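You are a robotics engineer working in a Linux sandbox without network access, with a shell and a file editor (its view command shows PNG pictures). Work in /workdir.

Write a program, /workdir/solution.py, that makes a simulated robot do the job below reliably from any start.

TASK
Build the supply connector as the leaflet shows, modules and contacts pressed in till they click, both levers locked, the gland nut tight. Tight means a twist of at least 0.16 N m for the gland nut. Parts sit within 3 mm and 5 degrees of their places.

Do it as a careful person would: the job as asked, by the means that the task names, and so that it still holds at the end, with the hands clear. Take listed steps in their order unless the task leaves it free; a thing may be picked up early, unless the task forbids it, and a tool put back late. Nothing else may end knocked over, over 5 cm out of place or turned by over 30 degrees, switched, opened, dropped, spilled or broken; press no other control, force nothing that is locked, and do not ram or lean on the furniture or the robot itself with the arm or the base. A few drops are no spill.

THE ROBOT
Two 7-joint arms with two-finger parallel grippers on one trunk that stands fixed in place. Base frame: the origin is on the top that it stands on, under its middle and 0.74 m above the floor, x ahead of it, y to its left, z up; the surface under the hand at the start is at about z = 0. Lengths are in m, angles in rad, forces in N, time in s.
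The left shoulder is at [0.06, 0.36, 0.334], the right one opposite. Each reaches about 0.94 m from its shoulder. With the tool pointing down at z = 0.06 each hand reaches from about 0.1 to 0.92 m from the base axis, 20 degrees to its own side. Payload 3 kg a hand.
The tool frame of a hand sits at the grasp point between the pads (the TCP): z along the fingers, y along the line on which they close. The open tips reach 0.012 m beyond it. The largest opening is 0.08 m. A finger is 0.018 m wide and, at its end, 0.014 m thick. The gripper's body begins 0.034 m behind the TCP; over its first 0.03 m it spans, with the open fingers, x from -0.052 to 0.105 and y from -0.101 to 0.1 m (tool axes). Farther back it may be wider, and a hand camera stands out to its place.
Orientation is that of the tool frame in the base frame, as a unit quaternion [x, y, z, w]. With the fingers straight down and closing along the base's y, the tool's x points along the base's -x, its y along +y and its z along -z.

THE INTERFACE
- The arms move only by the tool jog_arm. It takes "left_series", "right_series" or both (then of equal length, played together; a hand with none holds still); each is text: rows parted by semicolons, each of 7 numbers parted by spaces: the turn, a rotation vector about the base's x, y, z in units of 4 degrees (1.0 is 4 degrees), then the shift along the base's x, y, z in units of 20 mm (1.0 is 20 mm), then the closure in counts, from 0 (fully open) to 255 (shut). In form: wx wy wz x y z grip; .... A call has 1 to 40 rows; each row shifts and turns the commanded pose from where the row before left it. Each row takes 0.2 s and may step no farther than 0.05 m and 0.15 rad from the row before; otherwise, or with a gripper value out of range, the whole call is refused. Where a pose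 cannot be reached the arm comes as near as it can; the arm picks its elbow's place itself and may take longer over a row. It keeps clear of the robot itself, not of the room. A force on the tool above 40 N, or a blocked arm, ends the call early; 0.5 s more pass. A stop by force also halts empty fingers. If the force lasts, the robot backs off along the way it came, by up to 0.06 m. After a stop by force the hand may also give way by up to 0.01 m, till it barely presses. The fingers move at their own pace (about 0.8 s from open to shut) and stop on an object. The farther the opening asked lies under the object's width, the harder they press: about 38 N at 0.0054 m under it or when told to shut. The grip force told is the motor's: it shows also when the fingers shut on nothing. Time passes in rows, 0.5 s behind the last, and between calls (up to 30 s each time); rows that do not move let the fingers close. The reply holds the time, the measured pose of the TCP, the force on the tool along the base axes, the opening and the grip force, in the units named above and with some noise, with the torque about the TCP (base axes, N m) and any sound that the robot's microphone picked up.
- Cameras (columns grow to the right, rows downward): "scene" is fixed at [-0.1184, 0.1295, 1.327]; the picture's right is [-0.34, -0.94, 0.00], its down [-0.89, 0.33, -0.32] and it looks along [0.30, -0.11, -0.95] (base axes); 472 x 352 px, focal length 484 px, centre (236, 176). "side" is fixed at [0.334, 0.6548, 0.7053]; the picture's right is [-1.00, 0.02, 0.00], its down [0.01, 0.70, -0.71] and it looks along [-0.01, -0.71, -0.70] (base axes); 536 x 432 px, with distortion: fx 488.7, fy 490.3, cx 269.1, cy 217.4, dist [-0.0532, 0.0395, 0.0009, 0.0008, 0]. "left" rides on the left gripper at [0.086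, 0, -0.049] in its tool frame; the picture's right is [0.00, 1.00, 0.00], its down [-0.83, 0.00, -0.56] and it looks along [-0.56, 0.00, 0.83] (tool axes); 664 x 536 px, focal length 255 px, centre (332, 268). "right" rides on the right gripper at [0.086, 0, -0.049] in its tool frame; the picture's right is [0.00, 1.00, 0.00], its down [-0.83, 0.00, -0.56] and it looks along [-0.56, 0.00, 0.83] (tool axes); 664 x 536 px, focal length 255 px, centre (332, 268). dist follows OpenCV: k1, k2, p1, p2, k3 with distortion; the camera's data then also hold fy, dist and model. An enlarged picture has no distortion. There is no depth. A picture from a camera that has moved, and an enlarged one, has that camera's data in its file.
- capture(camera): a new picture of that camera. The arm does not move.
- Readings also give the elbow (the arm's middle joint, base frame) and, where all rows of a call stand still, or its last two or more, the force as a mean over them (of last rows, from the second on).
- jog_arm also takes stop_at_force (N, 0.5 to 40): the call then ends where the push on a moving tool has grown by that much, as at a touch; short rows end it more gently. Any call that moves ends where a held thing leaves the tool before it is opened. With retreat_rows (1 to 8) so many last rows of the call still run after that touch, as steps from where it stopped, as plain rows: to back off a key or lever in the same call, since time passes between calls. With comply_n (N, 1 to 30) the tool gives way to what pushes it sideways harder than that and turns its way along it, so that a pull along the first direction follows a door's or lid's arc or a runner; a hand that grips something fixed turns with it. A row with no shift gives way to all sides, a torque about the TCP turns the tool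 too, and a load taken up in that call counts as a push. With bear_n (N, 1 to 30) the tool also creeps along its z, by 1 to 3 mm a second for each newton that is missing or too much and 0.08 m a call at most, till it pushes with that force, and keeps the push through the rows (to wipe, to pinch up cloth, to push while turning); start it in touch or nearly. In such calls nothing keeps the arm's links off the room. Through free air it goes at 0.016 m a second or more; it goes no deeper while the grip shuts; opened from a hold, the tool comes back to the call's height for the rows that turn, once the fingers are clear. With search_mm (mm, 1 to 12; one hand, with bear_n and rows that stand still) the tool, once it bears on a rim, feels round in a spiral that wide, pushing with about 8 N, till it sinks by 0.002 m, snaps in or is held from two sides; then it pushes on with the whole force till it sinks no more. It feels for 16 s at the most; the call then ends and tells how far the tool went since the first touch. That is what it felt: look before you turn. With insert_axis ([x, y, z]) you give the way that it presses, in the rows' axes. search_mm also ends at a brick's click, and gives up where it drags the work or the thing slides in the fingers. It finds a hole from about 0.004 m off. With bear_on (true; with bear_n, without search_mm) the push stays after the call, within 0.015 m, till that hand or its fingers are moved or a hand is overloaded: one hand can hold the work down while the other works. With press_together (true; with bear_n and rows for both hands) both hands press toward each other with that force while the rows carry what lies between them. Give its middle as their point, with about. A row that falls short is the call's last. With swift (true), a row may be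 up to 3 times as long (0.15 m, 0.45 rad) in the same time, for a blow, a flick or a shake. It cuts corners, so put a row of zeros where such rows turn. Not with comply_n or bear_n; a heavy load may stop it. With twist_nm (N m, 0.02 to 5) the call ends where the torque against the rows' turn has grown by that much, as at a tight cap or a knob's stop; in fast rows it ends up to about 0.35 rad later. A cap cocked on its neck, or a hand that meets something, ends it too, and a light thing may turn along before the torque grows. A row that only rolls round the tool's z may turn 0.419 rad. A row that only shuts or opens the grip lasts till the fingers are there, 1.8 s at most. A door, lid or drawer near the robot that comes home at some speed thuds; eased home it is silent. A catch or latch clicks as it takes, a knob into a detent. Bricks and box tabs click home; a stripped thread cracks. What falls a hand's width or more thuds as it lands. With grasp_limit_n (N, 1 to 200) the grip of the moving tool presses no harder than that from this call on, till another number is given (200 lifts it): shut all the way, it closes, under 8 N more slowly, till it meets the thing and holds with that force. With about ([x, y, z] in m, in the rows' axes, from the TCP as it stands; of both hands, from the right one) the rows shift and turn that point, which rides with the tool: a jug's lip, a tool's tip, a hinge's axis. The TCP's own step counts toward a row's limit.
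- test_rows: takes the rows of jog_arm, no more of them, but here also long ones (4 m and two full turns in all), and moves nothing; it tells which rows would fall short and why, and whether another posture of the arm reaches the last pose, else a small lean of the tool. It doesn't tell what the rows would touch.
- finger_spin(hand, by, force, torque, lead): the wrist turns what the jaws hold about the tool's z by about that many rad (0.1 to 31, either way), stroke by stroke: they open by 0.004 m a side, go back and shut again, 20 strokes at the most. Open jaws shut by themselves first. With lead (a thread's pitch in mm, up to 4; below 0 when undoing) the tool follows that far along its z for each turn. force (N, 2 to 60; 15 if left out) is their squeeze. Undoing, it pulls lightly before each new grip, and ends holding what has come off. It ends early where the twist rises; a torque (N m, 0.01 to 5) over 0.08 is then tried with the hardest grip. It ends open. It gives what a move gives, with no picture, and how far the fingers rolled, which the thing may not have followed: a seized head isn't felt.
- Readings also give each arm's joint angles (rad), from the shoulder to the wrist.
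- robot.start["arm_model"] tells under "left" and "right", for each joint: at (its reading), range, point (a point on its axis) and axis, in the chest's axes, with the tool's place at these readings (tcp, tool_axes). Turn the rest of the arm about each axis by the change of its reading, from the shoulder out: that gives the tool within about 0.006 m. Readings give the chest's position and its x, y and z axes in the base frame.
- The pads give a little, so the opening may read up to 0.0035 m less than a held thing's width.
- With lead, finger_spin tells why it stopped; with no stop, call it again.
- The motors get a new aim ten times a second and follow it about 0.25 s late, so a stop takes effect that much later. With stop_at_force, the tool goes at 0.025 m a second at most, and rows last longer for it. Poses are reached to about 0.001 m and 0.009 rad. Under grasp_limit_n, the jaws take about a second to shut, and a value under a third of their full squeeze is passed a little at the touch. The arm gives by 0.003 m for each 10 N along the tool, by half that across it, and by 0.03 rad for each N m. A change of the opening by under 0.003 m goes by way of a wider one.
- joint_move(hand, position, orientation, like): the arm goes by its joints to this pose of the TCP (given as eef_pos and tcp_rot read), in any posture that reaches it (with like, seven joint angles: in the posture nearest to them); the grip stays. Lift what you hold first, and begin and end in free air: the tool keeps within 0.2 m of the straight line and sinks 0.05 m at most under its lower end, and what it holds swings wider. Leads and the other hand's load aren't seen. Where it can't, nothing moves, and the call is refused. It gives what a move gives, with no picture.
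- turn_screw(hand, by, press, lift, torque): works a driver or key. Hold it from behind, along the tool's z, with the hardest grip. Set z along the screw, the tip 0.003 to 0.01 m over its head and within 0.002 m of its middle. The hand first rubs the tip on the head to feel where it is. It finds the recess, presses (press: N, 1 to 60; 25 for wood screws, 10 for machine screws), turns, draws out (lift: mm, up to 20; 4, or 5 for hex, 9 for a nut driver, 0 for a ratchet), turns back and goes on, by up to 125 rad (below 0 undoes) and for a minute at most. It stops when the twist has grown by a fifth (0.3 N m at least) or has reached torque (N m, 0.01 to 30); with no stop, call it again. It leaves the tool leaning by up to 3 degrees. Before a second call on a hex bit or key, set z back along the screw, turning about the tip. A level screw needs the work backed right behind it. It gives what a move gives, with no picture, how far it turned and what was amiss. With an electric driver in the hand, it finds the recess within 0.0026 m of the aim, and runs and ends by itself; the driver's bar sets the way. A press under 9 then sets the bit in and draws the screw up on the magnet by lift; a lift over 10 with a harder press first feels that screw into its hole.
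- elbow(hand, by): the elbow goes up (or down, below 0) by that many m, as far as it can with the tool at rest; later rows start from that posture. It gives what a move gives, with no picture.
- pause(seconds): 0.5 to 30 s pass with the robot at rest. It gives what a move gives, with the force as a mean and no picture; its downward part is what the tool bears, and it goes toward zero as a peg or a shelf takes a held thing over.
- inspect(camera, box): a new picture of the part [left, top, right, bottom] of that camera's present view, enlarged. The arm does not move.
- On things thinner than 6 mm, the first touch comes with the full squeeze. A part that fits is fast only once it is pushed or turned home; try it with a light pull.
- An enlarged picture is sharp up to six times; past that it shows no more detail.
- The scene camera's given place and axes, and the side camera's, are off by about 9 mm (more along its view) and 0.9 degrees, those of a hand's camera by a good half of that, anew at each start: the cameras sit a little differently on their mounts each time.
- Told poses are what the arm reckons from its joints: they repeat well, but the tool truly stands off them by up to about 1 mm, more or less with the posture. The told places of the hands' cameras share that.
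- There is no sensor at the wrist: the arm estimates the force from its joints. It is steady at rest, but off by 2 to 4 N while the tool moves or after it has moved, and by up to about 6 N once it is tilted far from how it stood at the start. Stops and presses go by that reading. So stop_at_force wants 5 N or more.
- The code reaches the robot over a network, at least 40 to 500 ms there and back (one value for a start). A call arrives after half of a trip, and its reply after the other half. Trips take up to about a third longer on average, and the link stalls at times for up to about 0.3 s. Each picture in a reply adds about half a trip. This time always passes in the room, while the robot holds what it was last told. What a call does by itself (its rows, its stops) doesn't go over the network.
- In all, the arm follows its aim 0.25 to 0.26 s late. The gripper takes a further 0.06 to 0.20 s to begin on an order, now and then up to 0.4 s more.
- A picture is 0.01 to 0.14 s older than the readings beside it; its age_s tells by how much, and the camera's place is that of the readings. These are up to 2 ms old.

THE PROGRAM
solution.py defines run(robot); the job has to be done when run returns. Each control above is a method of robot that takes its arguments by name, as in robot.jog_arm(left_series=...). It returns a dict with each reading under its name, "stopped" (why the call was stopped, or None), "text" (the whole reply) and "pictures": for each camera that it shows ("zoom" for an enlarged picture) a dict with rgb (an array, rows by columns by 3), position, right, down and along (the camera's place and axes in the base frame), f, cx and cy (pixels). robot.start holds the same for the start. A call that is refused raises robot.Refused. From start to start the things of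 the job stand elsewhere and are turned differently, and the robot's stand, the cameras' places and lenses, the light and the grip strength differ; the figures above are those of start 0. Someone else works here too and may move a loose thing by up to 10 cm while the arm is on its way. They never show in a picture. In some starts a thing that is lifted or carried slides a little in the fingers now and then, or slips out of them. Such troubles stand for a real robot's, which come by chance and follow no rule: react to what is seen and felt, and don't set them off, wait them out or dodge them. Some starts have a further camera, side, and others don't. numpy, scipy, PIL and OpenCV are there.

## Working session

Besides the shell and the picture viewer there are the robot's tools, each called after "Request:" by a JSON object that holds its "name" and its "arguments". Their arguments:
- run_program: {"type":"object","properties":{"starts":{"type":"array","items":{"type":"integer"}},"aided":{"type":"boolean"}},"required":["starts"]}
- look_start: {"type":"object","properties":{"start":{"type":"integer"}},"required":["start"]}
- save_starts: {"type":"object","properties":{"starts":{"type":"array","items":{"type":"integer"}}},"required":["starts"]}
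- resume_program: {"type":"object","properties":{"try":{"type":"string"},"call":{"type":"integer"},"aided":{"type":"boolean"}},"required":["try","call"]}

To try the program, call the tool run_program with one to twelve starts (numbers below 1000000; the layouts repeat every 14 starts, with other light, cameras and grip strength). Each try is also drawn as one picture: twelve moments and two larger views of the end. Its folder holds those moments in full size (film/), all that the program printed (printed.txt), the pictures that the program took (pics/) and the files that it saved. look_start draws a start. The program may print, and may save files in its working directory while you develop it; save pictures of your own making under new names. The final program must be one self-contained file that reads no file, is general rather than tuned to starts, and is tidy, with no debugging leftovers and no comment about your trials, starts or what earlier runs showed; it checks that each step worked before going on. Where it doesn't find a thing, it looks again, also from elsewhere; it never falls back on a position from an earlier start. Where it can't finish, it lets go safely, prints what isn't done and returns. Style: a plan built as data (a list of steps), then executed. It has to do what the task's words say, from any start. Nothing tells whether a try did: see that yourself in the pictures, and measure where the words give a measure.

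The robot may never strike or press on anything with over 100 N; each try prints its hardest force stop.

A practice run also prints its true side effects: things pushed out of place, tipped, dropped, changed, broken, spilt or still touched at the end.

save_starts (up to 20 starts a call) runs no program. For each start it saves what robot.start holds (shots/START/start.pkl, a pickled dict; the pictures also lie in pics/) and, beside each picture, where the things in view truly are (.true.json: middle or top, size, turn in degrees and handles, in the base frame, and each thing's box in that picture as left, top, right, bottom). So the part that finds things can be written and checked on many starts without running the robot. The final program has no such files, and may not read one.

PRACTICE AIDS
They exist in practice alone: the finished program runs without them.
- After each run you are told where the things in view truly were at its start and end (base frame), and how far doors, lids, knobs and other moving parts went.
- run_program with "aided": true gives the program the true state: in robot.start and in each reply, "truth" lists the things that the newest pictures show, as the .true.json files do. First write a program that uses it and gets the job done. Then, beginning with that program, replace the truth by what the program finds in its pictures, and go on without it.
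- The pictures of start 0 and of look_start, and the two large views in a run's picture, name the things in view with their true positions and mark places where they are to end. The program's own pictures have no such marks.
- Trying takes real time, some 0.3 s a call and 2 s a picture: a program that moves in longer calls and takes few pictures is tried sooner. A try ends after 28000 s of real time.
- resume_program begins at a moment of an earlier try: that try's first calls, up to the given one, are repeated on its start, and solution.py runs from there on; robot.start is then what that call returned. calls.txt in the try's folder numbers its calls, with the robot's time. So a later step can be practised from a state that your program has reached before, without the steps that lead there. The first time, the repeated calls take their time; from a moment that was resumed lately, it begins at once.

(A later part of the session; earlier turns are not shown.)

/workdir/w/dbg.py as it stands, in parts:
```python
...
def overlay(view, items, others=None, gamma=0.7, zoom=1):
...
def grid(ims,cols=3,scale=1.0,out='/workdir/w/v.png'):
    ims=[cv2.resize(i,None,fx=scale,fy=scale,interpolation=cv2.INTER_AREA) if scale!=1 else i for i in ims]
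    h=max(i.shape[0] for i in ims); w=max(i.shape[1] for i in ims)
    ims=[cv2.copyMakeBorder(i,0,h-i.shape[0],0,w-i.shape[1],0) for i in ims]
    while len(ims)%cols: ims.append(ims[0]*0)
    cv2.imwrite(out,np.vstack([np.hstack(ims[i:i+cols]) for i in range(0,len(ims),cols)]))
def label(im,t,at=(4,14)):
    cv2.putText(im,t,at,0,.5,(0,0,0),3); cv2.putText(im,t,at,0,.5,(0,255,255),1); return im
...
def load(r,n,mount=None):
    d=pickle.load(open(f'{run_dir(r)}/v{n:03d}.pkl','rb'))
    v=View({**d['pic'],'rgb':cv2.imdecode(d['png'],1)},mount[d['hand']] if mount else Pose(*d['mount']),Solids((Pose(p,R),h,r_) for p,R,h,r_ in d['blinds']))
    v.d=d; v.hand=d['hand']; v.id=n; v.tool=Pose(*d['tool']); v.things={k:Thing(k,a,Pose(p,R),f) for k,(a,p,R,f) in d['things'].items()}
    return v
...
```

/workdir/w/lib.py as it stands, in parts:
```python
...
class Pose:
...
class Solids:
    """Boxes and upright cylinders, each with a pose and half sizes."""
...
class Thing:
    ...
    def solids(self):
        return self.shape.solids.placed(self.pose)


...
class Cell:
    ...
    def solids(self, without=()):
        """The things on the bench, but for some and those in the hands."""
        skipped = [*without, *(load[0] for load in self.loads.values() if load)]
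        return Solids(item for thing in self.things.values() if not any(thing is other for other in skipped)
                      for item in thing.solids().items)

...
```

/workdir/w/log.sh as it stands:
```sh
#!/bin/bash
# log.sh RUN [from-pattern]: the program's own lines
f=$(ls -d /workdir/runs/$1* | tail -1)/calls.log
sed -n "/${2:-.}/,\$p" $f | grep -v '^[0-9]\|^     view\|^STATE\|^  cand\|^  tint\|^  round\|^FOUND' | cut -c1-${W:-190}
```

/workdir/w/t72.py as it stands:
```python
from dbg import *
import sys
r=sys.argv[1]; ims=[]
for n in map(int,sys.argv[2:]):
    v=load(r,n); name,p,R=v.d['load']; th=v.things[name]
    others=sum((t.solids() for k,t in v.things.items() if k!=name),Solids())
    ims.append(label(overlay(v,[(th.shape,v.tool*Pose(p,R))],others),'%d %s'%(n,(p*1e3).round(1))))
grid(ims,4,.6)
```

Request:
{"name": "run_program", "arguments": {"starts": [110,111,118,119,121]}}

```text
start 110: the program ran to its end; ended at 2851 s after 1541 calls; force stops 0; side effects: none; picture: runs/062_start110/film.png
truly, at the start (base frame, m): module frame middle [0.399, -0.016, 0.009], turned 137.0 degrees; red gasket middle [0.197, -0.343, 0.013], turned -93.0 degrees; connector hood middle [0.374, -0.474, 0.04], turned 140.0 degrees; blue gland plug middle [0.253, -0.586, 0.012], turned 18.0 degrees; beige signal module middle [0.456, 0.159, 0.018], turned -37.0 degrees; blue air module middle [0.284, 0.396, 0.018], turned -19.0 degrees; black power module middle [0.296, 0.175, 0.022], turned 128.0 degrees; green data module middle [0.427, 0.088, 0.018], turned -110.0 degrees; orange motor module middle [0.241, 0.208, 0.022], turned 52.0 degrees; white coax module middle [0.057, 0.163, 0.018], turned 90.0 degrees; power contact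 middle [0.163, -0.008, 0.017], turned 91.0 degrees; power contact middle [0.32, -0.22, 0.017], turned 148.0 degrees; gland nut middle [0.329, -0.346, 0.013], turned 21.0 degrees; connector leaflet middle [0.607, -0.102, 0.133], turned -95.0 degrees; gasket rest middle [0.197, -0.343, 0.005], turned -93.0 degrees; contact rack middle [0.37, -0.165, 0.009], turned -90.0 degrees
truly, at the end (base frame, m): module frame middle [0.256, -0.076, 0.049], turned -90.0 degrees; red gasket middle [0.197, -0.343, 0.013], turned -93.0 degrees; connector hood middle [0.374, -0.474, 0.04], turned 140.0 degrees; blue gland plug middle [0.253, -0.586, 0.012], turned 18.0 degrees; beige signal module middle [0.256, -0.029, 0.061], turned -90.0 degrees; blue air module middle [0.256, -0.049, 0.061], turned 90.0 degrees; black power module middle [0.256, -0.131, 0.061], turned -90.0 degrees; green data module middle [0.256, -0.091, 0.061], turned 90.0 degrees; orange motor module middle [0.256, -0.111, 0.061], turned 90.0 degrees; white coax module middle [0.057, 0.163, 0.018], turned 90.0 degrees; power contact middle [0.263, -0.067, 0.06], turned -17.0 degrees; power contact middle [0.32, -0.22, 0.017], turned 148.0 degrees; gland nut middle [0.329, -0.346, 0.013], turned 21.0 degrees; right locking lever middle [0.255, -0.183, 0.027], turned to 48.0 degrees (shut 0.0, open 48.0); gasket rest middle [0.197, -0.343, 0.005], turned -93.0 degrees; left locking lever middle [0.255, 0.023, 0.029], turned to 44.3 degrees (shut 0.0, open 48.0)
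truly, parts that move: left locking lever turns from 0 (shut) to 48 (open) degrees: 48 at the start, 44.3 to 48 on the way, 44.3 at the end; right locking lever turns from 0 (shut) to 48 (open) degrees: 48 at the start, 48 to 48 on the way, 48 at the end
Trouble with calibrating the left camera: the looks of the left camera at the housing do not agree
Trouble with the black module in the frame: the black module slipped out of the fingers
Trouble with the black module in the frame: the black module does not go home
Trouble with the green module in the frame: the green module does not go in
Trouble with the green module in the frame: the green module is not where it was
Trouble with the green module in the frame: the green module does not go in
Trouble with the green module in the frame: the green module is not where it was
Trouble with the white module in the frame: the white module does not go home
Trouble with the white module in the frame: the white module does not go home
Trouble with the first contact in the black module: the first contact is not in its seat
Trouble with the first contact in the black module: the first contact was in the way of the fingers
Trouble with the first contact in the black module: the first contact is nowhere to be seen
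Trouble with the first contact in the black module: the first contact is not where it was
Trouble with the first contact in the black module: the first contact is nowhere to be seen
Trouble with the first contact in the black module: the first contact is nowhere to be seen
Trouble with the first contact in the black module: the first contact is nowhere to be seen
Not done: the first contact in the black module; the second contact in the black module; the gasket on the housing; the hood on the housing; locking the left le
The right arm stays where it is: no free way for the right arm

start 111: the program ran to its end; ended at 1130 s after 651 calls; force stops 1, the hardest at 40 N; side effects: none; picture: runs/062_start111/film.png
truly, at the start (base frame, m): module frame middle [0.068, 0.154, 0.009], turned 47.0 degrees; red gasket middle [0.192, -0.285, 0.013], turned -67.0 degrees; connector hood middle [0.197, -0.497, 0.04], turned 163.0 degrees; blue gland plug middle [0.342, -0.303, 0.012], turned 66.0 degrees; beige signal module middle [0.113, 0.027, 0.018], turned -178.0 degrees; blue air module middle [0.387, 0.022, 0.018], turned 70.0 degrees; black power module middle [0.24, 0.456, 0.018], turned -177.0 degrees; green data module middle [0.346, 0.387, 0.018], turned -131.0 degrees; orange motor module middle [0.373, 0.112, 0.018], turned 173.0 degrees; white coax module middle [0.457, 0.096, 0.018], turned -56.0 degrees; power contact middle [0.374, -0.15, 0.023], turned -57.0 degrees; power contact middle [0.285, 0.107, 0.016], turned 138.0 degrees; gland nut middle [0.055, -0.122, 0.013], turned 11.0 degrees; connector leaflet middle [0.614, -0.106, 0.133], turned -92.0 degrees; contact rack middle [0.381, -0.115, 0.009], turned -106.0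 degrees; module tray middle [0.265, 0.265, 0.006], turned -90.0 degrees
truly, at the end (base frame, m): module frame middle [0.256, -0.027, 0.049], turned -90.0 degrees; red gasket middle [0.254, -0.03, 0.039], turned -90.0 degrees; connector hood middle [0.255, -0.03, 0.082], turned -91.0 degrees; blue gland plug middle [0.254, -0.03, 0.12], turned 95.0 degrees; beige signal module middle [0.256, 0.021, 0.061], turned 90.0 degrees; blue air module middle [0.256, 0.0, 0.061], turned 90.0 degrees; black power module middle [0.256, -0.02, 0.061], turned -89.0 degrees; green data module middle [0.256, -0.041, 0.061], turned 90.0 degrees; orange motor module middle [0.256, -0.062, 0.061], turned 90.0 degrees; white coax module middle [0.256, -0.082, 0.061], turned 89.0 degrees; power contact middle [0.264, -0.02, 0.08], turned 43.0 degrees; power contact middle [0.249, -0.02, 0.08], turned -133.0 degrees; gland nut middle [0.255, -0.03, 0.123], turned -60.0 degrees
truly, parts that move: right locking lever turns from 0 (shut) to 48 (open) degrees: 48 at the start, -0 to 48 on the way, 0.3 at the end; left locking lever turns from 0 (shut) to 48 (open) degrees: 48 at the start, -0 to 48 on the way, 0.1 at the end
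Trouble with the hood on the housing: the hood does not sit in the fingers as it should
Putting the hood down by feel.
The connector is built.

start 118: the program ran to its end; ended at 1631 s after 988 calls; force stops 0; side effects: none; picture: runs/062_start118/film.png
truly, at the start (base frame, m): module frame middle [0.417, -0.077, 0.009], turned -122.0 degrees; red gasket middle [0.161, -0.481, 0.013], turned -98.0 degrees; connector hood middle [0.246, -0.683, 0.04], turned 27.0 degrees; blue gland plug middle [0.471, -0.393, 0.012], turned -49.0 degrees; beige signal module middle [0.375, 0.076, 0.009], turned 25.0 degrees; blue air module middle [0.07, -0.049, 0.018], turned 12.0 degrees; black power module middle [0.435, 0.23, 0.018], turned 0.0 degrees; green data module middle [0.303, 0.222, 0.022], turned -4.0 degrees; orange motor module middle [0.056, 0.097, 0.018], turned -48.0 degrees; white coax module middle [0.374, 0.021, 0.018], turned 72.0 degrees; power contact middle [0.459, 0.047, 0.017], turned -148.0 degrees; power contact middle [0.15, -0.226, 0.017], turned 168.0 degrees; gland nut middle [0.375, -0.527, 0.013], turned 95.0 degrees; connector leaflet middle [0.604, -0.099, 0.133], turned -93.0 degrees; contact rack middle [0.37, -0.265, 0.009], turned -90.0 degrees; right locking lever middle [0.255, -0.283, 0.027], turned to 48.0 degrees (shut 0.0, open 48.0)
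truly, at the end (base frame, m): module frame middle [0.255, -0.175, 0.049], turned -90.0 degrees; red gasket middle [0.255, -0.18, 0.039], turned -90.0 degrees; connector hood middle [0.255, -0.18, 0.082], turned 90.0 degrees; blue gland plug middle [0.255, -0.18, 0.12], turned -17.0 degrees; beige signal module middle [0.255, -0.128, 0.062], turned -90.0 degrees; blue air module middle [0.255, -0.148, 0.061], turned 90.0 degrees; black power module middle [0.255, -0.169, 0.061], turned -90.0 degrees; green data module middle [0.254, -0.19, 0.061], turned 90.0 degrees; orange motor module middle [0.255, -0.21, 0.061], turned -90.0 degrees; white coax module middle [0.254, -0.231, 0.061], turned 90.0 degrees; power contact middle [0.247, -0.169, 0.08], turned -116.0 degrees; power contact middle [0.262, -0.169, 0.08], turned 33.0 degrees; gland nut middle [0.255, -0.18, 0.123], turned 180.0 degrees
truly, parts that move: right locking lever turns from 0 (shut) to 48 (open) degrees: 48 at the start, -0 to 48 on the way, 0.1 at the end; left locking lever turns from 0 (shut) to 48 (open) degrees: 48 at the start, -0 to 48 on the way, 0 at the end
Trouble with the gasket on the housing: the gasket does not go home
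Trouble with the gasket on the housing: the gasket cannot be brought there as it is held
While clearing the left hand: the gasket slipped out of the fingers
Trouble with the gasket on the housing: the gasket slipped out of the fingers
Trouble with the hood on the housing: the hood slipped out of the fingers
Trouble with the hood on the housing: the hood is not where it was
The connector is built.

start 119: the program ran to its end; ended at 1273 s after 614 calls; force stops 0; side effects: none; picture: runs/062_start119/film.png
truly, at the start (base frame, m): module frame middle [0.426, 0.161, 0.009], turned -90.0 degrees; red gasket middle [0.327, -0.34, 0.013], turned -110.0 degrees; connector hood middle [0.178, -0.601, 0.04], turned 168.0 degrees; blue gland plug middle [0.433, -0.2, 0.012], turned -34.0 degrees; beige signal module middle [0.093, 0.097, 0.018], turned 146.0 degrees; blue air module middle [0.371, 0.186, 0.018], turned -14.0 degrees; black power module middle [0.486, 0.333, 0.018], turned -141.0 degrees; green data module middle [0.358, 0.361, 0.018], turned 74.0 degrees; orange motor module middle [0.132, 0.043, 0.018], turned -86.0 degrees; white coax module middle [0.132, -0.004, 0.018], turned -54.0 degrees; power contact middle [0.377, 0.048, 0.017], turned 150.0 degrees; power contact middle [0.312, -0.197, 0.015], turned -84.0 degrees; gland nut middle [0.01, -0.219, 0.013], turned -63.0 degrees; connector leaflet middle [0.6, 0.015, 0.133], turned -99.0 degrees; module tray middle [0.265, 0.215, 0.006], turned -90.0 degrees; left locking lever middle [0.255, 0.023, 0.027], turned to 48.0 degrees (shut 0.0, open 48.0)
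truly, at the end (base frame, m): module frame middle [0.255, -0.075, 0.049], turned -90.0 degrees; red gasket middle [0.255, -0.079, 0.039], turned 90.0 degrees; connector hood middle [0.255, -0.079, 0.082], turned 89.0 degrees; blue gland plug middle [0.255, -0.079, 0.12], turned -6.0 degrees; beige signal module middle [0.255, -0.028, 0.061], turned 89.0 degrees; blue air module middle [0.255, -0.048, 0.061], turned -91.0 degrees; black power module middle [0.255, -0.069, 0.061], turned 89.0 degrees; green data module middle [0.255, -0.09, 0.061], turned -91.0 degrees; orange motor module middle [0.255, -0.11, 0.061], turned 90.0 degrees; white coax module middle [0.254, -0.131, 0.061], turned 89.0 degrees; power contact middle [0.262, -0.069, 0.08], turned -46.0 degrees; power contact middle [0.247, -0.069, 0.08], turned 0.0 degrees; gland nut middle [0.255, -0.079, 0.123], turned 179.0 degrees
truly, parts that move: left locking lever turns from 0 (shut) to 48 (open) degrees: 48 at the start, 0 to 48 on the way, 0 at the end; right locking lever turns from 0 (shut) to 48 (open) degrees: 48 at the start, 0 to 48 on the way, 0 at the end
Trouble with calibrating the right camera: the looks of the right camera at the housing do not agree
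The connector is built.

start 121: the program ran to its end; ended at 1791 s after 957 calls; force stops 0; side effects: none; picture: runs/062_start121/film.png
truly, at the start (base frame, m): module frame middle [0.396, 0.035, 0.009], turned 80.0 degrees; red gasket middle [0.25, -0.308, 0.013], turned -94.0 degrees; connector hood middle [0.356, -0.267, 0.04], turned 93.0 degrees; blue gland plug middle [0.449, -0.421, 0.012], turned 75.0 degrees; beige signal module middle [0.279, 0.123, 0.018], turned -151.0 degrees; blue air module middle [0.13, -0.029, 0.018], turned -6.0 degrees; black power module middle [0.042, 0.188, 0.018], turned -102.0 degrees; green data module middle [0.397, 0.216, 0.018], turned -20.0 degrees; orange motor module middle [0.086, -0.047, 0.018], turned 125.0 degrees; white coax module middle [0.375, 0.275, 0.018], turned -175.0 degrees; power contact middle [0.148, -0.18, 0.017], turned -6.0 degrees; power contact middle [0.165, -0.319, 0.005], turned -89.0 degrees; gland nut middle [0.451, -0.316, 0.013], turned -169.0 degrees; connector leaflet middle [0.56, 0.039, 0.133], turned -95.0 degrees; left locking lever middle [0.255, 0.073, 0.027], turned to 48.0 degrees (shut 0.0, open 48.0); contact rack middle [0.37, -0.115, 0.009], turned -90.0 degrees
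truly, at the end (base frame, m): module frame middle [0.255, -0.027, 0.049], turned -90.0 degrees; red gasket middle [0.255, -0.03, 0.039], turned 90.0 degrees; connector hood middle [0.255, -0.03, 0.082], turned 89.0 degrees; blue gland plug middle [0.255, -0.031, 0.12], turned -146.0 degrees; beige signal module middle [0.255, 0.021, 0.061], turned -90.0 degrees; blue air module middle [0.255, 0.0, 0.061], turned 89.0 degrees; black power module middle [0.255, -0.02, 0.061], turned 89.0 degrees; green data module middle [0.255, -0.041, 0.061], turned -90.0 degrees; orange motor module middle [0.255, -0.061, 0.061], turned -90.0 degrees; white coax module middle [0.255, -0.082, 0.061], turned 90.0 degrees; power contact middle [0.263, -0.02, 0.08], turned 29.0 degrees; power contact middle [0.248, -0.02, 0.08], turned -15.0 degrees; gland nut middle [0.255, -0.03, 0.123], turned 179.0 degrees
truly, parts that move: left locking lever turns from 0 (shut) to 48 (open) degrees: 48 at the start, 0 to 48 on the way, 0 at the end; right locking lever turns from 0 (shut) to 48 (open) degrees: 48 at the start, -0 to 48 on the way, 0 at the end
Trouble with the second contact in the black module: the second contact is not where it was
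Trouble with the nut on the hood: the nut slipped out of the fingers
Trouble with the nut on the hood: the nut was not between the fingers
Trouble with the nut on the hood: the nut is nowhere to be seen
Trouble with the nut on the hood: the nut cannot be gripped where it seems to lie
The connector is built.
```

```bash
cd /workdir/w; W=170 ./log.sh 062_start110 "the black module in the frame 0" | grep -a -v "^right_\|^left_\|^chest\|^$" | head -120
```

```text
===== the black module in the frame 0 step 8 cpu 103 rss 500
pick black module ('right', '[ 0.   0.  30.5] yaw 90.00 tilt 180.00', 46, np.float64(1.7), Nudge(skew=0.0, offset=0.0, leeway=0.0))
loose black module [296.28 175.37   3.94] yaw -142.38 tilt 0.00 moved [ 0.7  0.2 -0.1] 0.77 120
gripped 29.8 [0.222  0.2329 0.1616]
held black module moved [-0.5 -0.6 -0.2] [-0.  -0.3  0.3] 0.73 117
Trouble with the black module in the frame: the black module slipped out of the fingers
===== the black module in the frame 1 step 8 cpu 104 rss 500
    examined 4 level [ 239.53 -161.16   22.62] yaw -179.69 tilt 90.00 0.35 askew [ 239.99 -161.04   21.74] yaw -179.78 tilt 87.83 0.38 239
    examined 4 level [ 271.57 -162.7    21.07] yaw -0.03 tilt 90.00 0.31 askew [ 270.02 -161.06   21.97] yaw 0.06 tilt 87.96 0.43 214
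    examined 4 level [ 240.57 -160.83   22.97] yaw -179.96 tilt 90.00 0.41 askew [ 241.45 -160.84   22.84] yaw 179.80 tilt 89.77 0.40 256
    examined 4 level [ 271.58 -162.7    21.07] yaw -0.10 tilt 90.00 0.30 askew [ 270.02 -161.06   21.97] yaw 0.06 tilt 87.96 0.43 213
    examined 4 level [350.06 154.53   8.93] yaw -62.95 tilt 90.00 0.66 askew [349.98 154.85   8.7 ] yaw -63.19 tilt 89.84 0.65 387
pick black module None
pick black module ('left', '[ 0.   -7.97 22.47] yaw -90.00 tilt 135.00', 40, np.float64(13.3), Nudge(skew=0.0, offset=0.0, leeway=0.0))
loose black module [382.87 172.03   9.25] yaw 116.91 tilt 90.00 moved [0.3 0.8 0.3] 0.78 102
gripped 29.8 [-0.8302 -0.5602  0.0774]
held black module moved [-0.9 -0.7 -0.7] [0.2 1.  0.5] 0.78 69
pick black module ('left', '[ 0.   -7.97 29.47] yaw -90.00 tilt 135.00', 46, np.float64(7.0), Nudge(skew=0.0, offset=0.0, leeway=0.0))
pick black module ('left', '[ 0.   -7.75 29.68] yaw -90.00 tilt 140.00', 46, np.float64(6.6), Nudge(skew=0.0, offset=0.0, leeway=0.0))
pick black module ('left', '[ 0.   -7.75 29.68] yaw -90.00 tilt 140.00', 46, np.float64(6.2), Nudge(skew=0.0, offset=0.0, leeway=0.0))
pick black module ('left', '[ 0.   -8.18 34.25] yaw -90.00 tilt 130.00', 46, np.float64(8.5), Nudge(skew=0.0, offset=0.0, leeway=0.0))
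held black module moved [-0.   0.   0.1] [-0.1 -0.  -0.2] 0.77 69
    examined 4 level [430.54  -4.46   9.24] yaw 149.87 tilt 90.00 0.67 askew [430.52  -4.48   9.17] yaw 149.88 tilt 89.82 0.68 406
pick black module ('left', '[ 0.   -7.75 29.68] yaw -90.00 tilt 140.00', 46, np.float64(6.2), Nudge(skew=0.0, offset=0.0, leeway=0.0))
loose black module [430.47  -3.8   10.14] yaw 149.86 tilt 90.00 moved [-0.3  0.2  0.9] 0.75 105
gripped 29.8 [ 0.5309 -0.0328  0.0105]
held black module moved [-5.6  0.8  3.2] [ -0.1 -12.2   0.1] 0.57 96
held black module moved [-4.1 -0.5  2.2] [0.2 0.  0.3] 0.65 107
host frame [256.92 -80.57  40.01] yaw 0.10 tilt 0.00 moved [ 1.8 -0.5  0. ] 0.72 283
held black module moved [-13.   -0.6   2.3] [-0.7 -1.9  0.7] 0.63 98
host frame [256.93 -78.87  40.1 ] yaw 0.05 tilt 0.00 moved [1.8 1.2 0.1] 0.57 282
held black module moved [-16.9   0.2  -1. ] [-0.5 -3.5  0.5] 0.67 107
host frame [257.07 -78.49  39.76] yaw 0.07 tilt 0.00 moved [ 2.   1.6 -0.2] 0.52 306
held black module moved [ 2.7 -1.7 -1.1] [-0.  -0.   0.1] 0.72 95
host frame [256.8  -78.45  40.04] yaw 0.04 tilt 0.00 moved [1.7 1.6 0. ] 0.54 240
in [-0.3 -0.2  8.2] [0.8 0.2 1. ] lift 0.0
search [-3.6  5.6  8.2] [  6.7 -12.7   6. ] 014, 0.998, 0.007]
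left joints allow a turn about the tool's z of: [0.873, -5.934]
the left tool went since the first touch: [-0.0034, 0.0061, 0.0002]
held black module moved [0.4 0.1 0.3] [ 0.8  0.1 -0.2] 0.72 93
host frame [255.24 -76.75  40.67] yaw 0.08 tilt 0.00 moved [0.1 3.3 0.7] 0.21 296
held black module moved [ 0.1 -0.  -0. ] [ 0.1  0.  -0. ] 0.74 92
host frame [255.77 -78.77  39.85] yaw 0.09 tilt 0.00 moved [ 0.7  1.3 -0.1] 0.50 287
in [-0.3  3.   7.7] [ 4.4 -1.6  1.7] lift 0.0
search [4.5 3.8 7.4] [-7.3 -7.1  7.1] -0.014, 0.998, 0.007]
left joints allow a turn about the tool's z of: [0.873, -5.934]
the left tool went since the first touch: [0.0045, 0.0009, 0.0]
push 22 [4.  3.6 7.4] [-1.  -1.1  3.8] 0
push 29 [3.7 3.1 7.4] [-0.4  0.3  4.4] 0
host frame [256.11 -79.42  40.1 ] yaw -0.25 tilt 0.00 moved [1.  0.7 0.1] 0.60 352
push 22 [ 0.2 -3.5 -3.6] [-0.8 -0.9 16.5] 0
push 29 [ 0.2 -5.6 -4.9] [-2.2 -3.9 24.4] 0
pressed -4.9 [-2.2 -3.9 24.4] 0
Trouble with the black module in the frame: the black module does not go home
===== the black module in the frame 2 step 8 cpu 156 rss 513
host frame [256.21 -79.37  40.15] yaw -0.18 tilt 0.00 moved [1.1 0.7 0.2] 0.58 353
push 22 [-0.2 -2.  -4.7] [-2.1  2.1 17. ] 0
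push 29 [-0.  -2.4 -4.8] [-5.5  3.9 26.9] 0
pressed -4.8 [-5.5  3.9 26.9] 0
===== the green module in the frame 0 step 9 cpu 156 rss 513
pick green module ('left', '[ 0.   0.  30.5] yaw 90.00 tilt 180.00', 46, np.float64(1.3), Nudge(skew=0.0, offset=0.0, leeway=0.0))
loose green module [427.37  88.39   0.08] yaw -20.49 tilt 0.00 moved [0.3 0.5 0.1] 0.66 147
gripped 29.4 [0.0272 0.2065 0.0185]
held green module moved [-0.3 -0.8 -0.4] [-0.2 -0.6 -0.2] 0.60 150
held green module moved [ 0.2 -0.  -0.2] [0.1 0.1 0.1] 0.62 139
host frame [256.84 -79.13  40.08] yaw -0.15 tilt 0.00 moved [1.7 1.  0.1] 0.67 224
held green module moved [ 0.1 -0.  -0.1] [-0.  -0.1  0.1] 0.61 139
host frame [256.97 -79.17  39.81] yaw -0.03 tilt 0.00 moved [ 1.9  0.9 -0.2] 0.71 181
held green module moved [ 4.4  0.1 -3.6] [-0.5 16.  -0.2] 0.69 123
host frame [256.87 -79.07  39.57] yaw 0.00 tilt 0.00 moved [ 1.8  1.  -0.4] 0.70 174
held green module moved [ 2.4  0.  -5.9] [ 0.   7.5 -0.1] 0.56 120
host frame [257.06 -78.85  39.9 ] yaw 0.01 tilt 0.00 moved [ 2.   1.2 -0.1] 0.73 185
in [-0.4 -2.5 22.3] [-1.6 -1.2 -0.1] lift 0.0
search [-3.  -6.7 18.7] [0.1 0.3 1.9]  1.17]
held green module moved [-4.7 -0.4 -3.9] [ 0.4 -3.6 -0.2] 0.49 122
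host frame [255.31 -80.28  40.08] yaw -0.04 tilt 0.00 moved [ 0.2 -0.2  0.1] 0.55 250
held green module moved [-4.2 -1.4  1.5] [-0.1  0.  -0. ] 0.50 117
host frame [255.54 -80.36  39.94] yaw -0.06 tilt 0.00 moved [ 0.4 -0.3 -0.1] 0.55 247
held green module moved [-0.   1.3 -0. ] [-0.  -0.   0.1] 0.51 117
host frame [255.3  -80.34  40.06] yaw 0.04 tilt 0.00 moved [ 0.2 -0.3  0.1] 0.57 215
in [-0.3 -0.1 20.7] [-0.9 -0.1 -0.2] lift 0.0
search [ 0.5  2.  21.2] [ 0.3 -1.4  0.7] 6, 0.71]
Trouble with the green module in the frame: the green module does not go in
pick green module ('left', '[ 0.   0.  30.5] yaw 90.00 tilt 180.00', 46, np.float64(1.2), Nudge(skew=0.0, offset=0.0, leeway=0.0))
pick green module ('left', '[ 0.   0.  30.5] yaw 90.00 tilt 180.00', 46, np.float64(1.3), Nudge(skew=0.0, offset=0.0, leeway=0.0))
pick green module ('left', '[ 0.   0.  30.5] yaw 90.00 tilt 180.00', 46, np.float64(1.4), Nudge(skew=0.0, offset=0.0, leeway=0.0))
pick green module ('left', '[ 0.   0.  30.5] yaw 90.00 tilt 180.00', 46, np.float64(1.2), Nudge(skew=0.0, offset=0.0, leeway=0.0))
held green module moved [0. 0. 0.] [0. 0. 0.] 0.54 121
===== the green module in the frame 1 step 9 cpu 162 rss 513
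pick green module ('left', '[ 0.   0.  35.5] yaw 90.00 tilt 180.00', 46, np.float64(2.0), Nudge(skew=0.0, offset=0.0, leeway=0.0))
loose green module [422.01  20.93  -2.32] yaw 3.73 tilt 0.00 moved [ 2.   1.  -2.3] 0.21 148
Trouble with the green module in the frame: the green module is not where it was
===== the green module in the frame 2 step 9 cpu 163 rss 513
    examined 4 level [420.66  20.46   8.71] yaw 3.83 tilt 90.00 0.62 askew [420.66  20.5    8.79] yaw 3.85 tilt 90.22 0.62 402
    examined 3 level [ 56.99 163.32  -0.59] yaw 0.03 tilt 0.00 0.59 askew [ 57.06 163.37  -0.58] yaw -0.01 tilt 0.22 0.59 332
    examined 4 level [419.86  69.02   8.8 ] yaw 0.09 tilt 90.00 0.63 askew [419.87  69.04   8.81] yaw 0.12 tilt 90.01 0.65 393
pick green module ('left', '[ 0.    7.75 29.68] yaw 90.00 tilt 140.00', 46, np.float64(7.1), Nudge(skew=0.0, offset=0.0, leeway=0.0))
loose green module [420.94  32.76   9.32] yaw -179.79 tilt 90.00 moved [ 1.  -0.1  0.5] 0.59 115
gripped 29.4 [-0.5265 -0.1395 -0.1669]
held green module moved [-0.7 -0.3  0.4] [ 0.1  3.5 -0.1] 0.61 72
held green module moved [ 1.1  0.  -3.3] [  0.3 -16.8   0.1] 0.53 112
host frame [255.77 -78.91  40.13] yaw -0.40 tilt 0.00 moved [0.7 1.2 0.1] 0.52 247
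held green module moved [ 0.1  0.  -0. ] [ 0.1 -0.4  0. ] 0.59 111
host frame [256.24 -78.85  40.18] yaw -0.51 tilt 0.00 moved [1.1 1.2 0.2] 0.52 246
in [ 0.3 -0.4 12.9] [0.5 1.1 1.4] lift 2.3
search [-1.5  0.3  7.9] [ 0.6 -0.1  1.3] 4.57, 0.73]
held green module moved [-0.  0.  0.] [0.1 0.1 0. ] 0.61 111
host frame [255.66 -78.91  39.86] yaw 0.30 tilt 0.00 moved [ 0.6  1.2 -0.1] 0.53 245
held green module moved [ 0.1 -0.  -0. ] [ 0.  0. -0.] 0.60 113
host frame [255.9  -79.27  40.05] yaw 0.18 tilt 0.00 moved [0.8 0.8 0. ] 0.52 243
in [ 0.3 -0.4 13.2] [ 0.2 -0.9  2.4] lift 2.3
search [-1.3  1.1  8. ] [ 0.7 -0.3  0.9] 2.17, 2.28]
Trouble with the green module in the frame: the green module does not go in
pick green module ('left', '[ 0.   0.  35.5] yaw 90.00 tilt 180.00', 46, np.float64(2.5), Nudge(skew=0.0, offset=0.0, leeway=0.0))
pick green module ('left', '[ 0.   0.  35.5] yaw 90.00 tilt 180.00', 46, np.float64(2.7), Nudge(skew=0.0, offset=0.0, leeway=0.0))
pick green module ('left', '[ 0.   0.  35.5] yaw 90.00 tilt 180.00', 46, np.float64(2.7), Nudge(skew=0.0, offset=0.0, leeway=0.0))
pick green module ('left', '[ 0.   0.  35.5] yaw 90.00 tilt 180.00', 46, np.float64(2.5), Nudge(skew=0.0, offset=0.0, leeway=0.0))
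held green module moved [-0.1  0.1  0.1] [-0.3  0.3 -0.1] 0.59 111
===== the green module in the frame 3 step 9 cpu 211 rss 513
pick green module ('left', '[ 0.   0.  35.5] yaw -90.00 tilt 180.00', 46, np.float64(2.6), Nudge(skew=0.0, offset=0.0, leeway=0.0))
```

View /workdir/runs/062_start110/film.png

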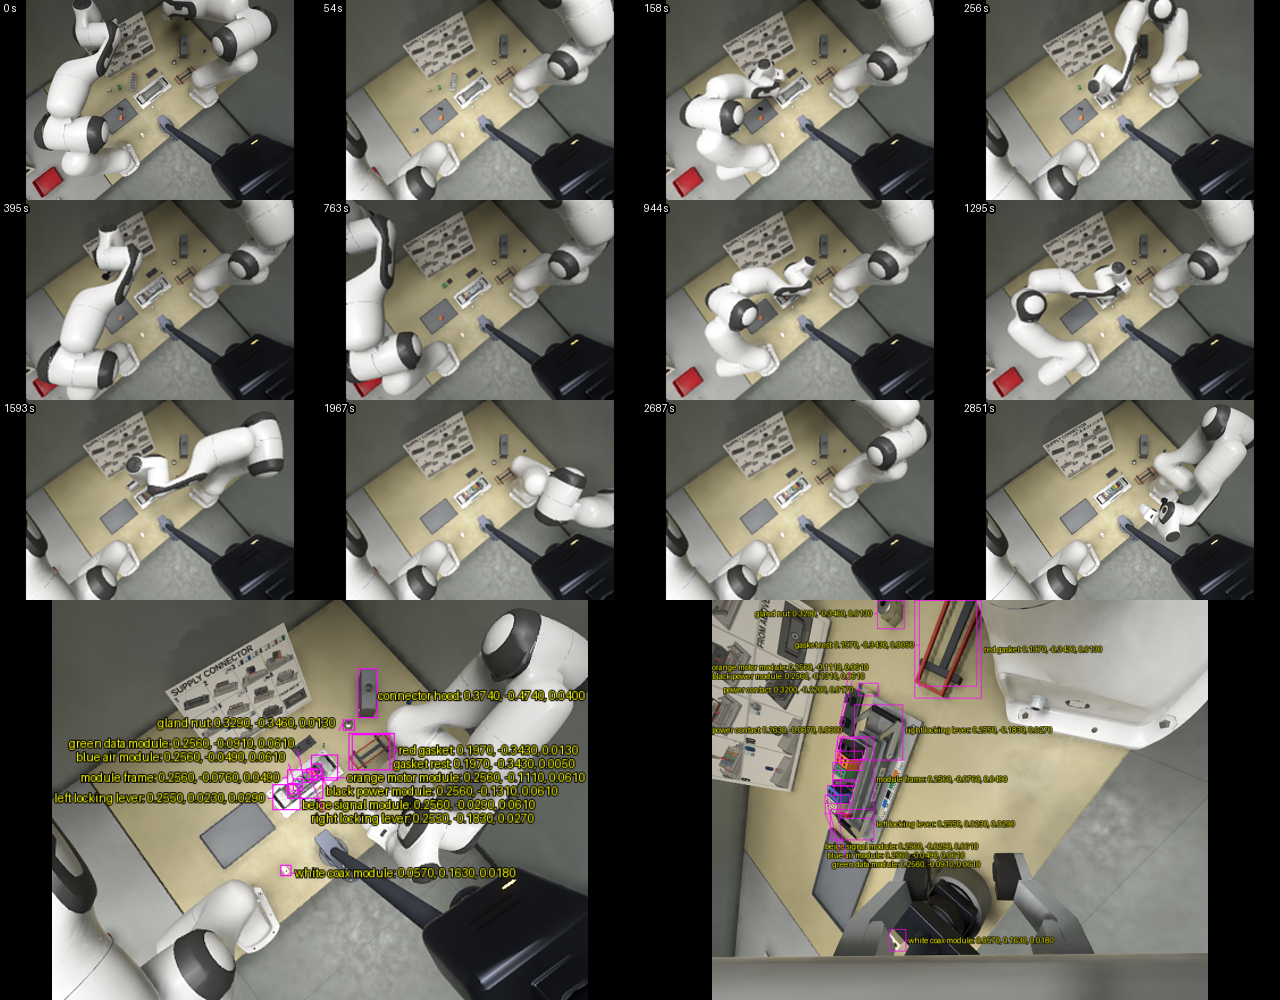

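```bash
cd /workdir/w; grep -a -E "^(held|in |push|search \[|Trouble|=====|loose|gripped|     view|host)" ../runs/062_start110/calls.log | grep -a -A48 "loose black module \[430" | cut -c1-100 | paste -sd' ' | sed 's/      view/\n view/g' | cut -c1-200
```

```text
loose black module [430.47  -3.8   10.14] yaw 149.86 tilt 90.00 moved [-0.3  0.2  0.9] 0.75 105 gripped 29.8 [ 0.5309 -0.0328  0.0105]
 view 134 held black module moved [-5.6  0.8  3.2] [ -0.1 -12.2   0.1] 0.57 96
 view 135 held black module moved [-4.1 -0.5  2.2] [0.2 0.  0.3] 0.65 107
 view 136 host frame [256.92 -80.57  40.01] yaw 0.10 tilt 0.00 moved [ 1.8 -0.5  0. ] 0.72 283
 view 137 held black module moved [-13.   -0.6   2.3] [-0.7 -1.9  0.7] 0.63 98
 view 138 host frame [256.93 -78.87  40.1 ] yaw 0.05 tilt 0.00 moved [1.8 1.2 0.1] 0.57 282
 view 139 held black module moved [-16.9   0.2  -1. ] [-0.5 -3.5  0.5] 0.67 107
 view 140 host frame [257.07 -78.49  39.76] yaw 0.07 tilt 0.00 moved [ 2.   1.6 -0.2] 0.52 306
 view 141 held black module moved [ 2.7 -1.7 -1.1] [-0.  -0.   0.1] 0.72 95
 view 142 host frame [256.8  -78.45  40.04] yaw 0.04 tilt 0.00 moved [1.7 1.6 0. ] 0.54 240 in [-0.3 -0.2  8.2] [0.8 0.2 1. ] lift 0.0 search [-3.6  5.6  8.2] [  6.7 -12.7   6. ] 014, 0.998, 0.007]
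 view 143 held black module moved [0.4 0.1 0.3] [ 0.8  0.1 -0.2] 0.72 93
 view 144 host frame [255.24 -76.75  40.67] yaw 0.08 tilt 0.00 moved [0.1 3.3 0.7] 0.21 296
 view 145 held black module moved [ 0.1 -0.  -0. ] [ 0.1  0.  -0. ] 0.74 92
 view 146 host frame [255.77 -78.77  39.85] yaw 0.09 tilt 0.00 moved [ 0.7  1.3 -0.1] 0.50 287 in [-0.3  3.   7.7] [ 4.4 -1.6  1.7] lift 0.0 search [4.5 3.8 7.4] [-7.3 -7.1  7.1] -0.014, 0.998, 0.007]
 view 147 host frame [256.11 -79.42  40.1 ] yaw -0.25 tilt 0.00 moved [1.  0.7 0.1] 0.60 352 push 22 [ 0.2 -3.5 -3.6] [-0.8 -0.9 16.5] 0 push 29 [ 0.2 -5.6 -4.9] [-2.2 -3.9 24.4] 0 Trouble with the bl
 view 148 host frame [256.21 -79.37  40.15] yaw -0.18 tilt 0.00 moved [1.1 0.7 0.2] 0.58 353 push 22 [-0.2 -2.  -4.7] [-2.1  2.1 17. ] 0 push 29 [-0.  -2.4 -4.8] [-5.5  3.9 26.9] 0 ===== the green mod
 view 149 loose green module [427.37  88.39   0.08] yaw -20.49 tilt 0.00 moved [0.3 0.5 0.1] 0.66 147 gripped 29.4 [0.0272 0.2065 0.0185]
 view 150
```

```bash
cd /workdir/w; python t72.py 062_start110 134 135 137 139 141 143 145 147 2>&1 | tail -2; python - <<'E'
from dbg import *
r='062_start110'; ims=[]
for n in (133,134,135,137,139,141,143,147):
    v=load(r,n)
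    if v.d['load']:
        name,p,R=v.d['load']; th=v.things[name]
        others=sum((t.solids() for k,t in v.things.items() if k!=name),Solids())
        ims.append(label(overlay(v,[(th.shape,v.tool*Pose(p,R))],others),'%d %s'%(n,(p*1e3).round(1))))
    else: ims.append(label(overlay(v,[]),str(n)))
grid(ims,4,.6)
E
```

```text
                 ^^^^^^^^
TypeError: cannot unpack non-iterable NoneType object
```

View /workdir/w/v.png

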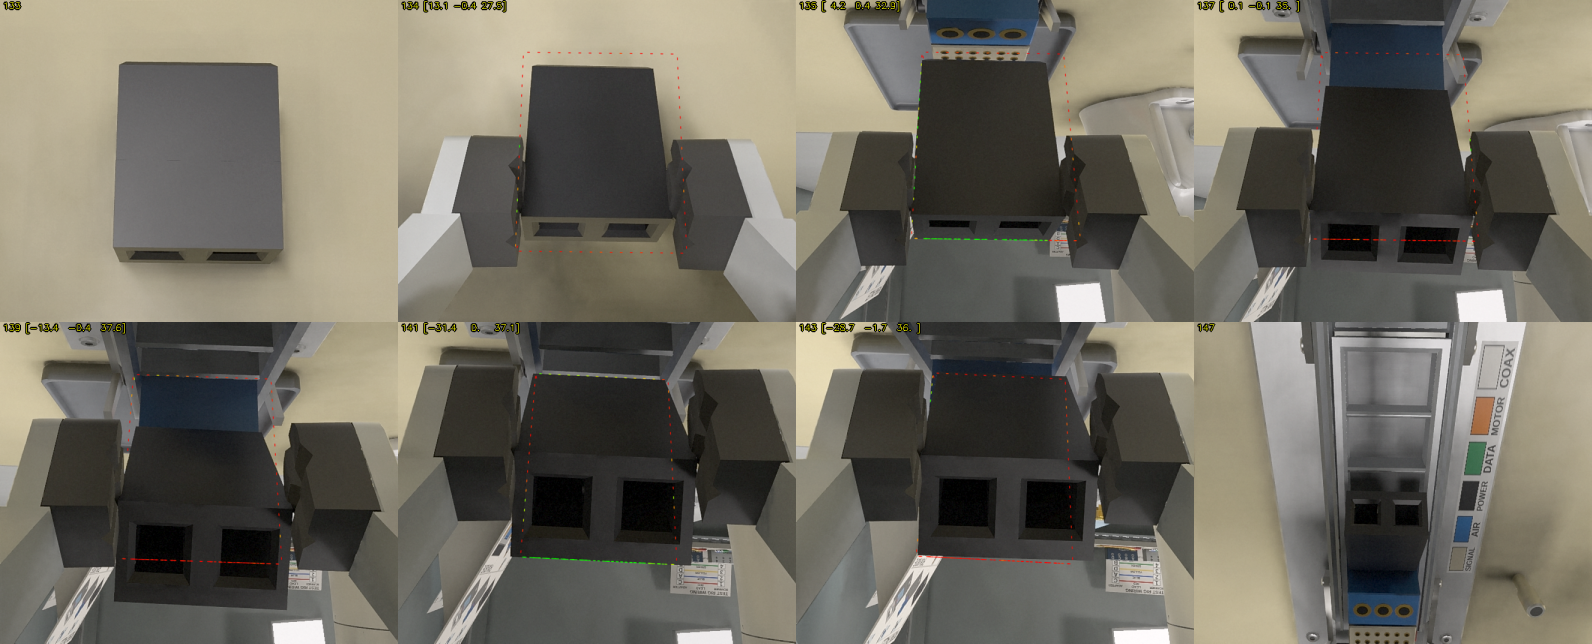

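```bash
cd /workdir/w; sed -n 1,110p ../src/c_parts.py
```

```text
# ------------------------------------------------------------------- parts
# Every part has its origin in the middle of its foot and the housing's axes
# when it is fitted: x across the housing, y along it towards the red key.

def outline(x, y, z):
    """The four level edges of a rectangle, in mm."""
    (x0, x1), (y0, y1) = (e if np.ndim(e) else (-e, e) for e in (x, y))
    corners = np.array([[x0, y0, z], [x1, y0, z], [x1, y1, z], [x0, y1, z]])
    return np.stack([corners, np.roll(corners, -1, 0)], 1) * MM


def uprights(lower, upper):
    return np.stack([lower[:, 0], upper[:, 0]], 1)


def cuboid(x, y, z):
    lower, upper = outline(x, y, z[0]), outline(x, y, z[1])
    return np.r_[lower, upper, uprights(lower, upper)]


def polygon(radius, z, sides=24, at=(0, 0), phase=0.0):
    angles = phase + np.arange(sides) * 2 * np.pi / sides
    corners = np.c_[at[0] + radius * np.cos(angles), at[1] + radius * np.sin(angles), np.full(sides, z)]
    return np.stack([corners, np.roll(corners, -1, 0)], 1) * MM


def walls(outer, inner, z):
    """Four boxes that enclose an opening; outer and inner are half sizes in mm."""
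    boxes = Solids()
    for sign in (-1, 1):
        boxes += block(sorted((sign * inner[0], sign * outer[0])), outer[1], z)
        boxes += block(outer[0], sorted((sign * inner[1], sign * outer[1])), z)
    return boxes


@dataclass
class Shape:
    solids: Solids
    edges: np.ndarray
    barrels: tuple = ()     # (radius, z0, z1) in mm of round walls, whose outline depends on the view
    symmetry: int = 2       # how many turns about z leave it the same; 0 for round

    def __post_init__(self):
        corners = self.edges.reshape(-1, 3)
        self.middle = (corners.min(0) + corners.max(0)) / 2
        self.radius = np.linalg.norm(corners - self.middle, axis=1).max()
        points = np.concatenate([np.linspace(a, b, int(np.linalg.norm(b - a) / 0.015) + 2) for a, b in self.edges])
        self.skin = points[np.unique(np.round(points / (8 * MM)), axis=0, return_index=True)[1]]

    def narrowed(self, share):
        scale = np.array([share, 1, 1])
        solids = Solids((Pose(pose.p * scale), half * scale, False) for pose, half, _ in self.solids.items)
        return Shape(solids, self.edges * scale)

    def lines(self, eye):
        """The edges and the outlines of the round walls as seen from a point, in the part's own axes."""
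        lines = [self.edges]
        for radius, *heights in self.barrels:
            spread = np.arccos(min(1, radius * MM / max(np.hypot(*eye[:2]), MM)))
            for angle in np.arctan2(eye[1], eye[0]) + np.array([-spread, spread]):
                lines.append(np.array([[[radius * np.cos(angle), radius * np.sin(angle), z] for z in heights]]) * MM)
        return np.concatenate(lines)


MODULES = ("beige module", "blue module", "black module", "green module", "orange module", "white module")
POCKET_PITCH = 20.6 * MM
HOLE_OFFSET = 7.5 * MM


# Columns, rows and radius (mm) of the holes in each module's top.
HOLES = dict(zip(MODULES, ((6, 3, 0.9), (3, 1, 2.5), (2, 1, 5.0), (4, 2, 1.15), (3, 2, 1.55), (2, 1, 3.05))))


def hole_centres(columns, rows):
    return [(26.6 * ((column + 0.5) / columns - 0.5), 14.6 * ((row + 0.5) / rows - 0.5))
            for column, row in product(range(columns), range(rows))]


def module_shape(columns=0, rows=0, bore=0.0):
    edges = [cuboid(15, 9, (0.7, 35.4)), outline(14.4, 8.4, 36)]
    edges += [polygon(bore, 36.1, 8, centre) for centre in hole_centres(columns, rows)]
    return Shape(block(15, 9, (0, 35.4)) + block(14.4, 8.4, (0, 36)), np.concatenate(edges))


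def frame_shape():
    solids = walls((19.3, 64.8), (15.3, 60.8), (0, 16.5)) + block(19.3, 64.8, (0, 3))
    solids += walls((19.3, 64.8), (16.8, 62.3), (0, 18)) + block((-19.3, 0), (64, 72.8), (0, 18))
    edges = [cuboid(19.3, 64.8, (0, 18)), outline(16.7, 62.3, 18), cuboid((-19.3, -0.2), (64.8, 72.8), (0, 18))]
    for y in np.arange(-2, 3) * POCKET_PITCH / MM:
        solids += block(19.3, (y - 1, y + 1), (0, 16.4))
        edges.append(outline(15.3, (y - 1, y + 1), 16.2)[::2])
    return Shape(solids, np.concatenate(edges), symmetry=1)


def housing_shape():
    solids = block(58.8, 133.8, (0, 10)) + block(60, 135, (0, 8)) + block(29, 82.6, (0, 34))
    solids += block(27, 80.6, (0, 36)) + block(22, 75, (36, 40)) + walls((23, 76.6), (20, 73.6), (36, 47.6))
    solids += block((1, 20), (65.6, 73.6), (36, 47.6)) + block(20, (-73.6, -65.6), (36, 47.6))
    edges = [outline(58.8, 133.8, 10), outline(60, 135, 0.5), outline(29, 82.6, 10), outline(29, 82.6, 34),
             outline(27, 80.6, 36), outline(23, 76.6, 47.4), outline(20, (-65.6, 73.6), 47.4),
             outline((1, 20), (65.6, 73.6), 47.5)]
    edges += [outline((-51.2, -42.4), (y - 8.7, y + 8.7), 10.1) for y in (np.arange(6) - 2.5) * 20.6]
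    edges += [polygon(4.3, 10.7, 8, (x, y)) for x in (-48, 48) for y in (-120.3, 120.3)]
    return Shape(solids, np.concatenate(edges), symmetry=1)


def nut_shape():
    lower, upper = polygon(19.63, 0, 6, phase=30 * DEG), polygon(19.63, 14, 6, phase=30 * DEG)
```

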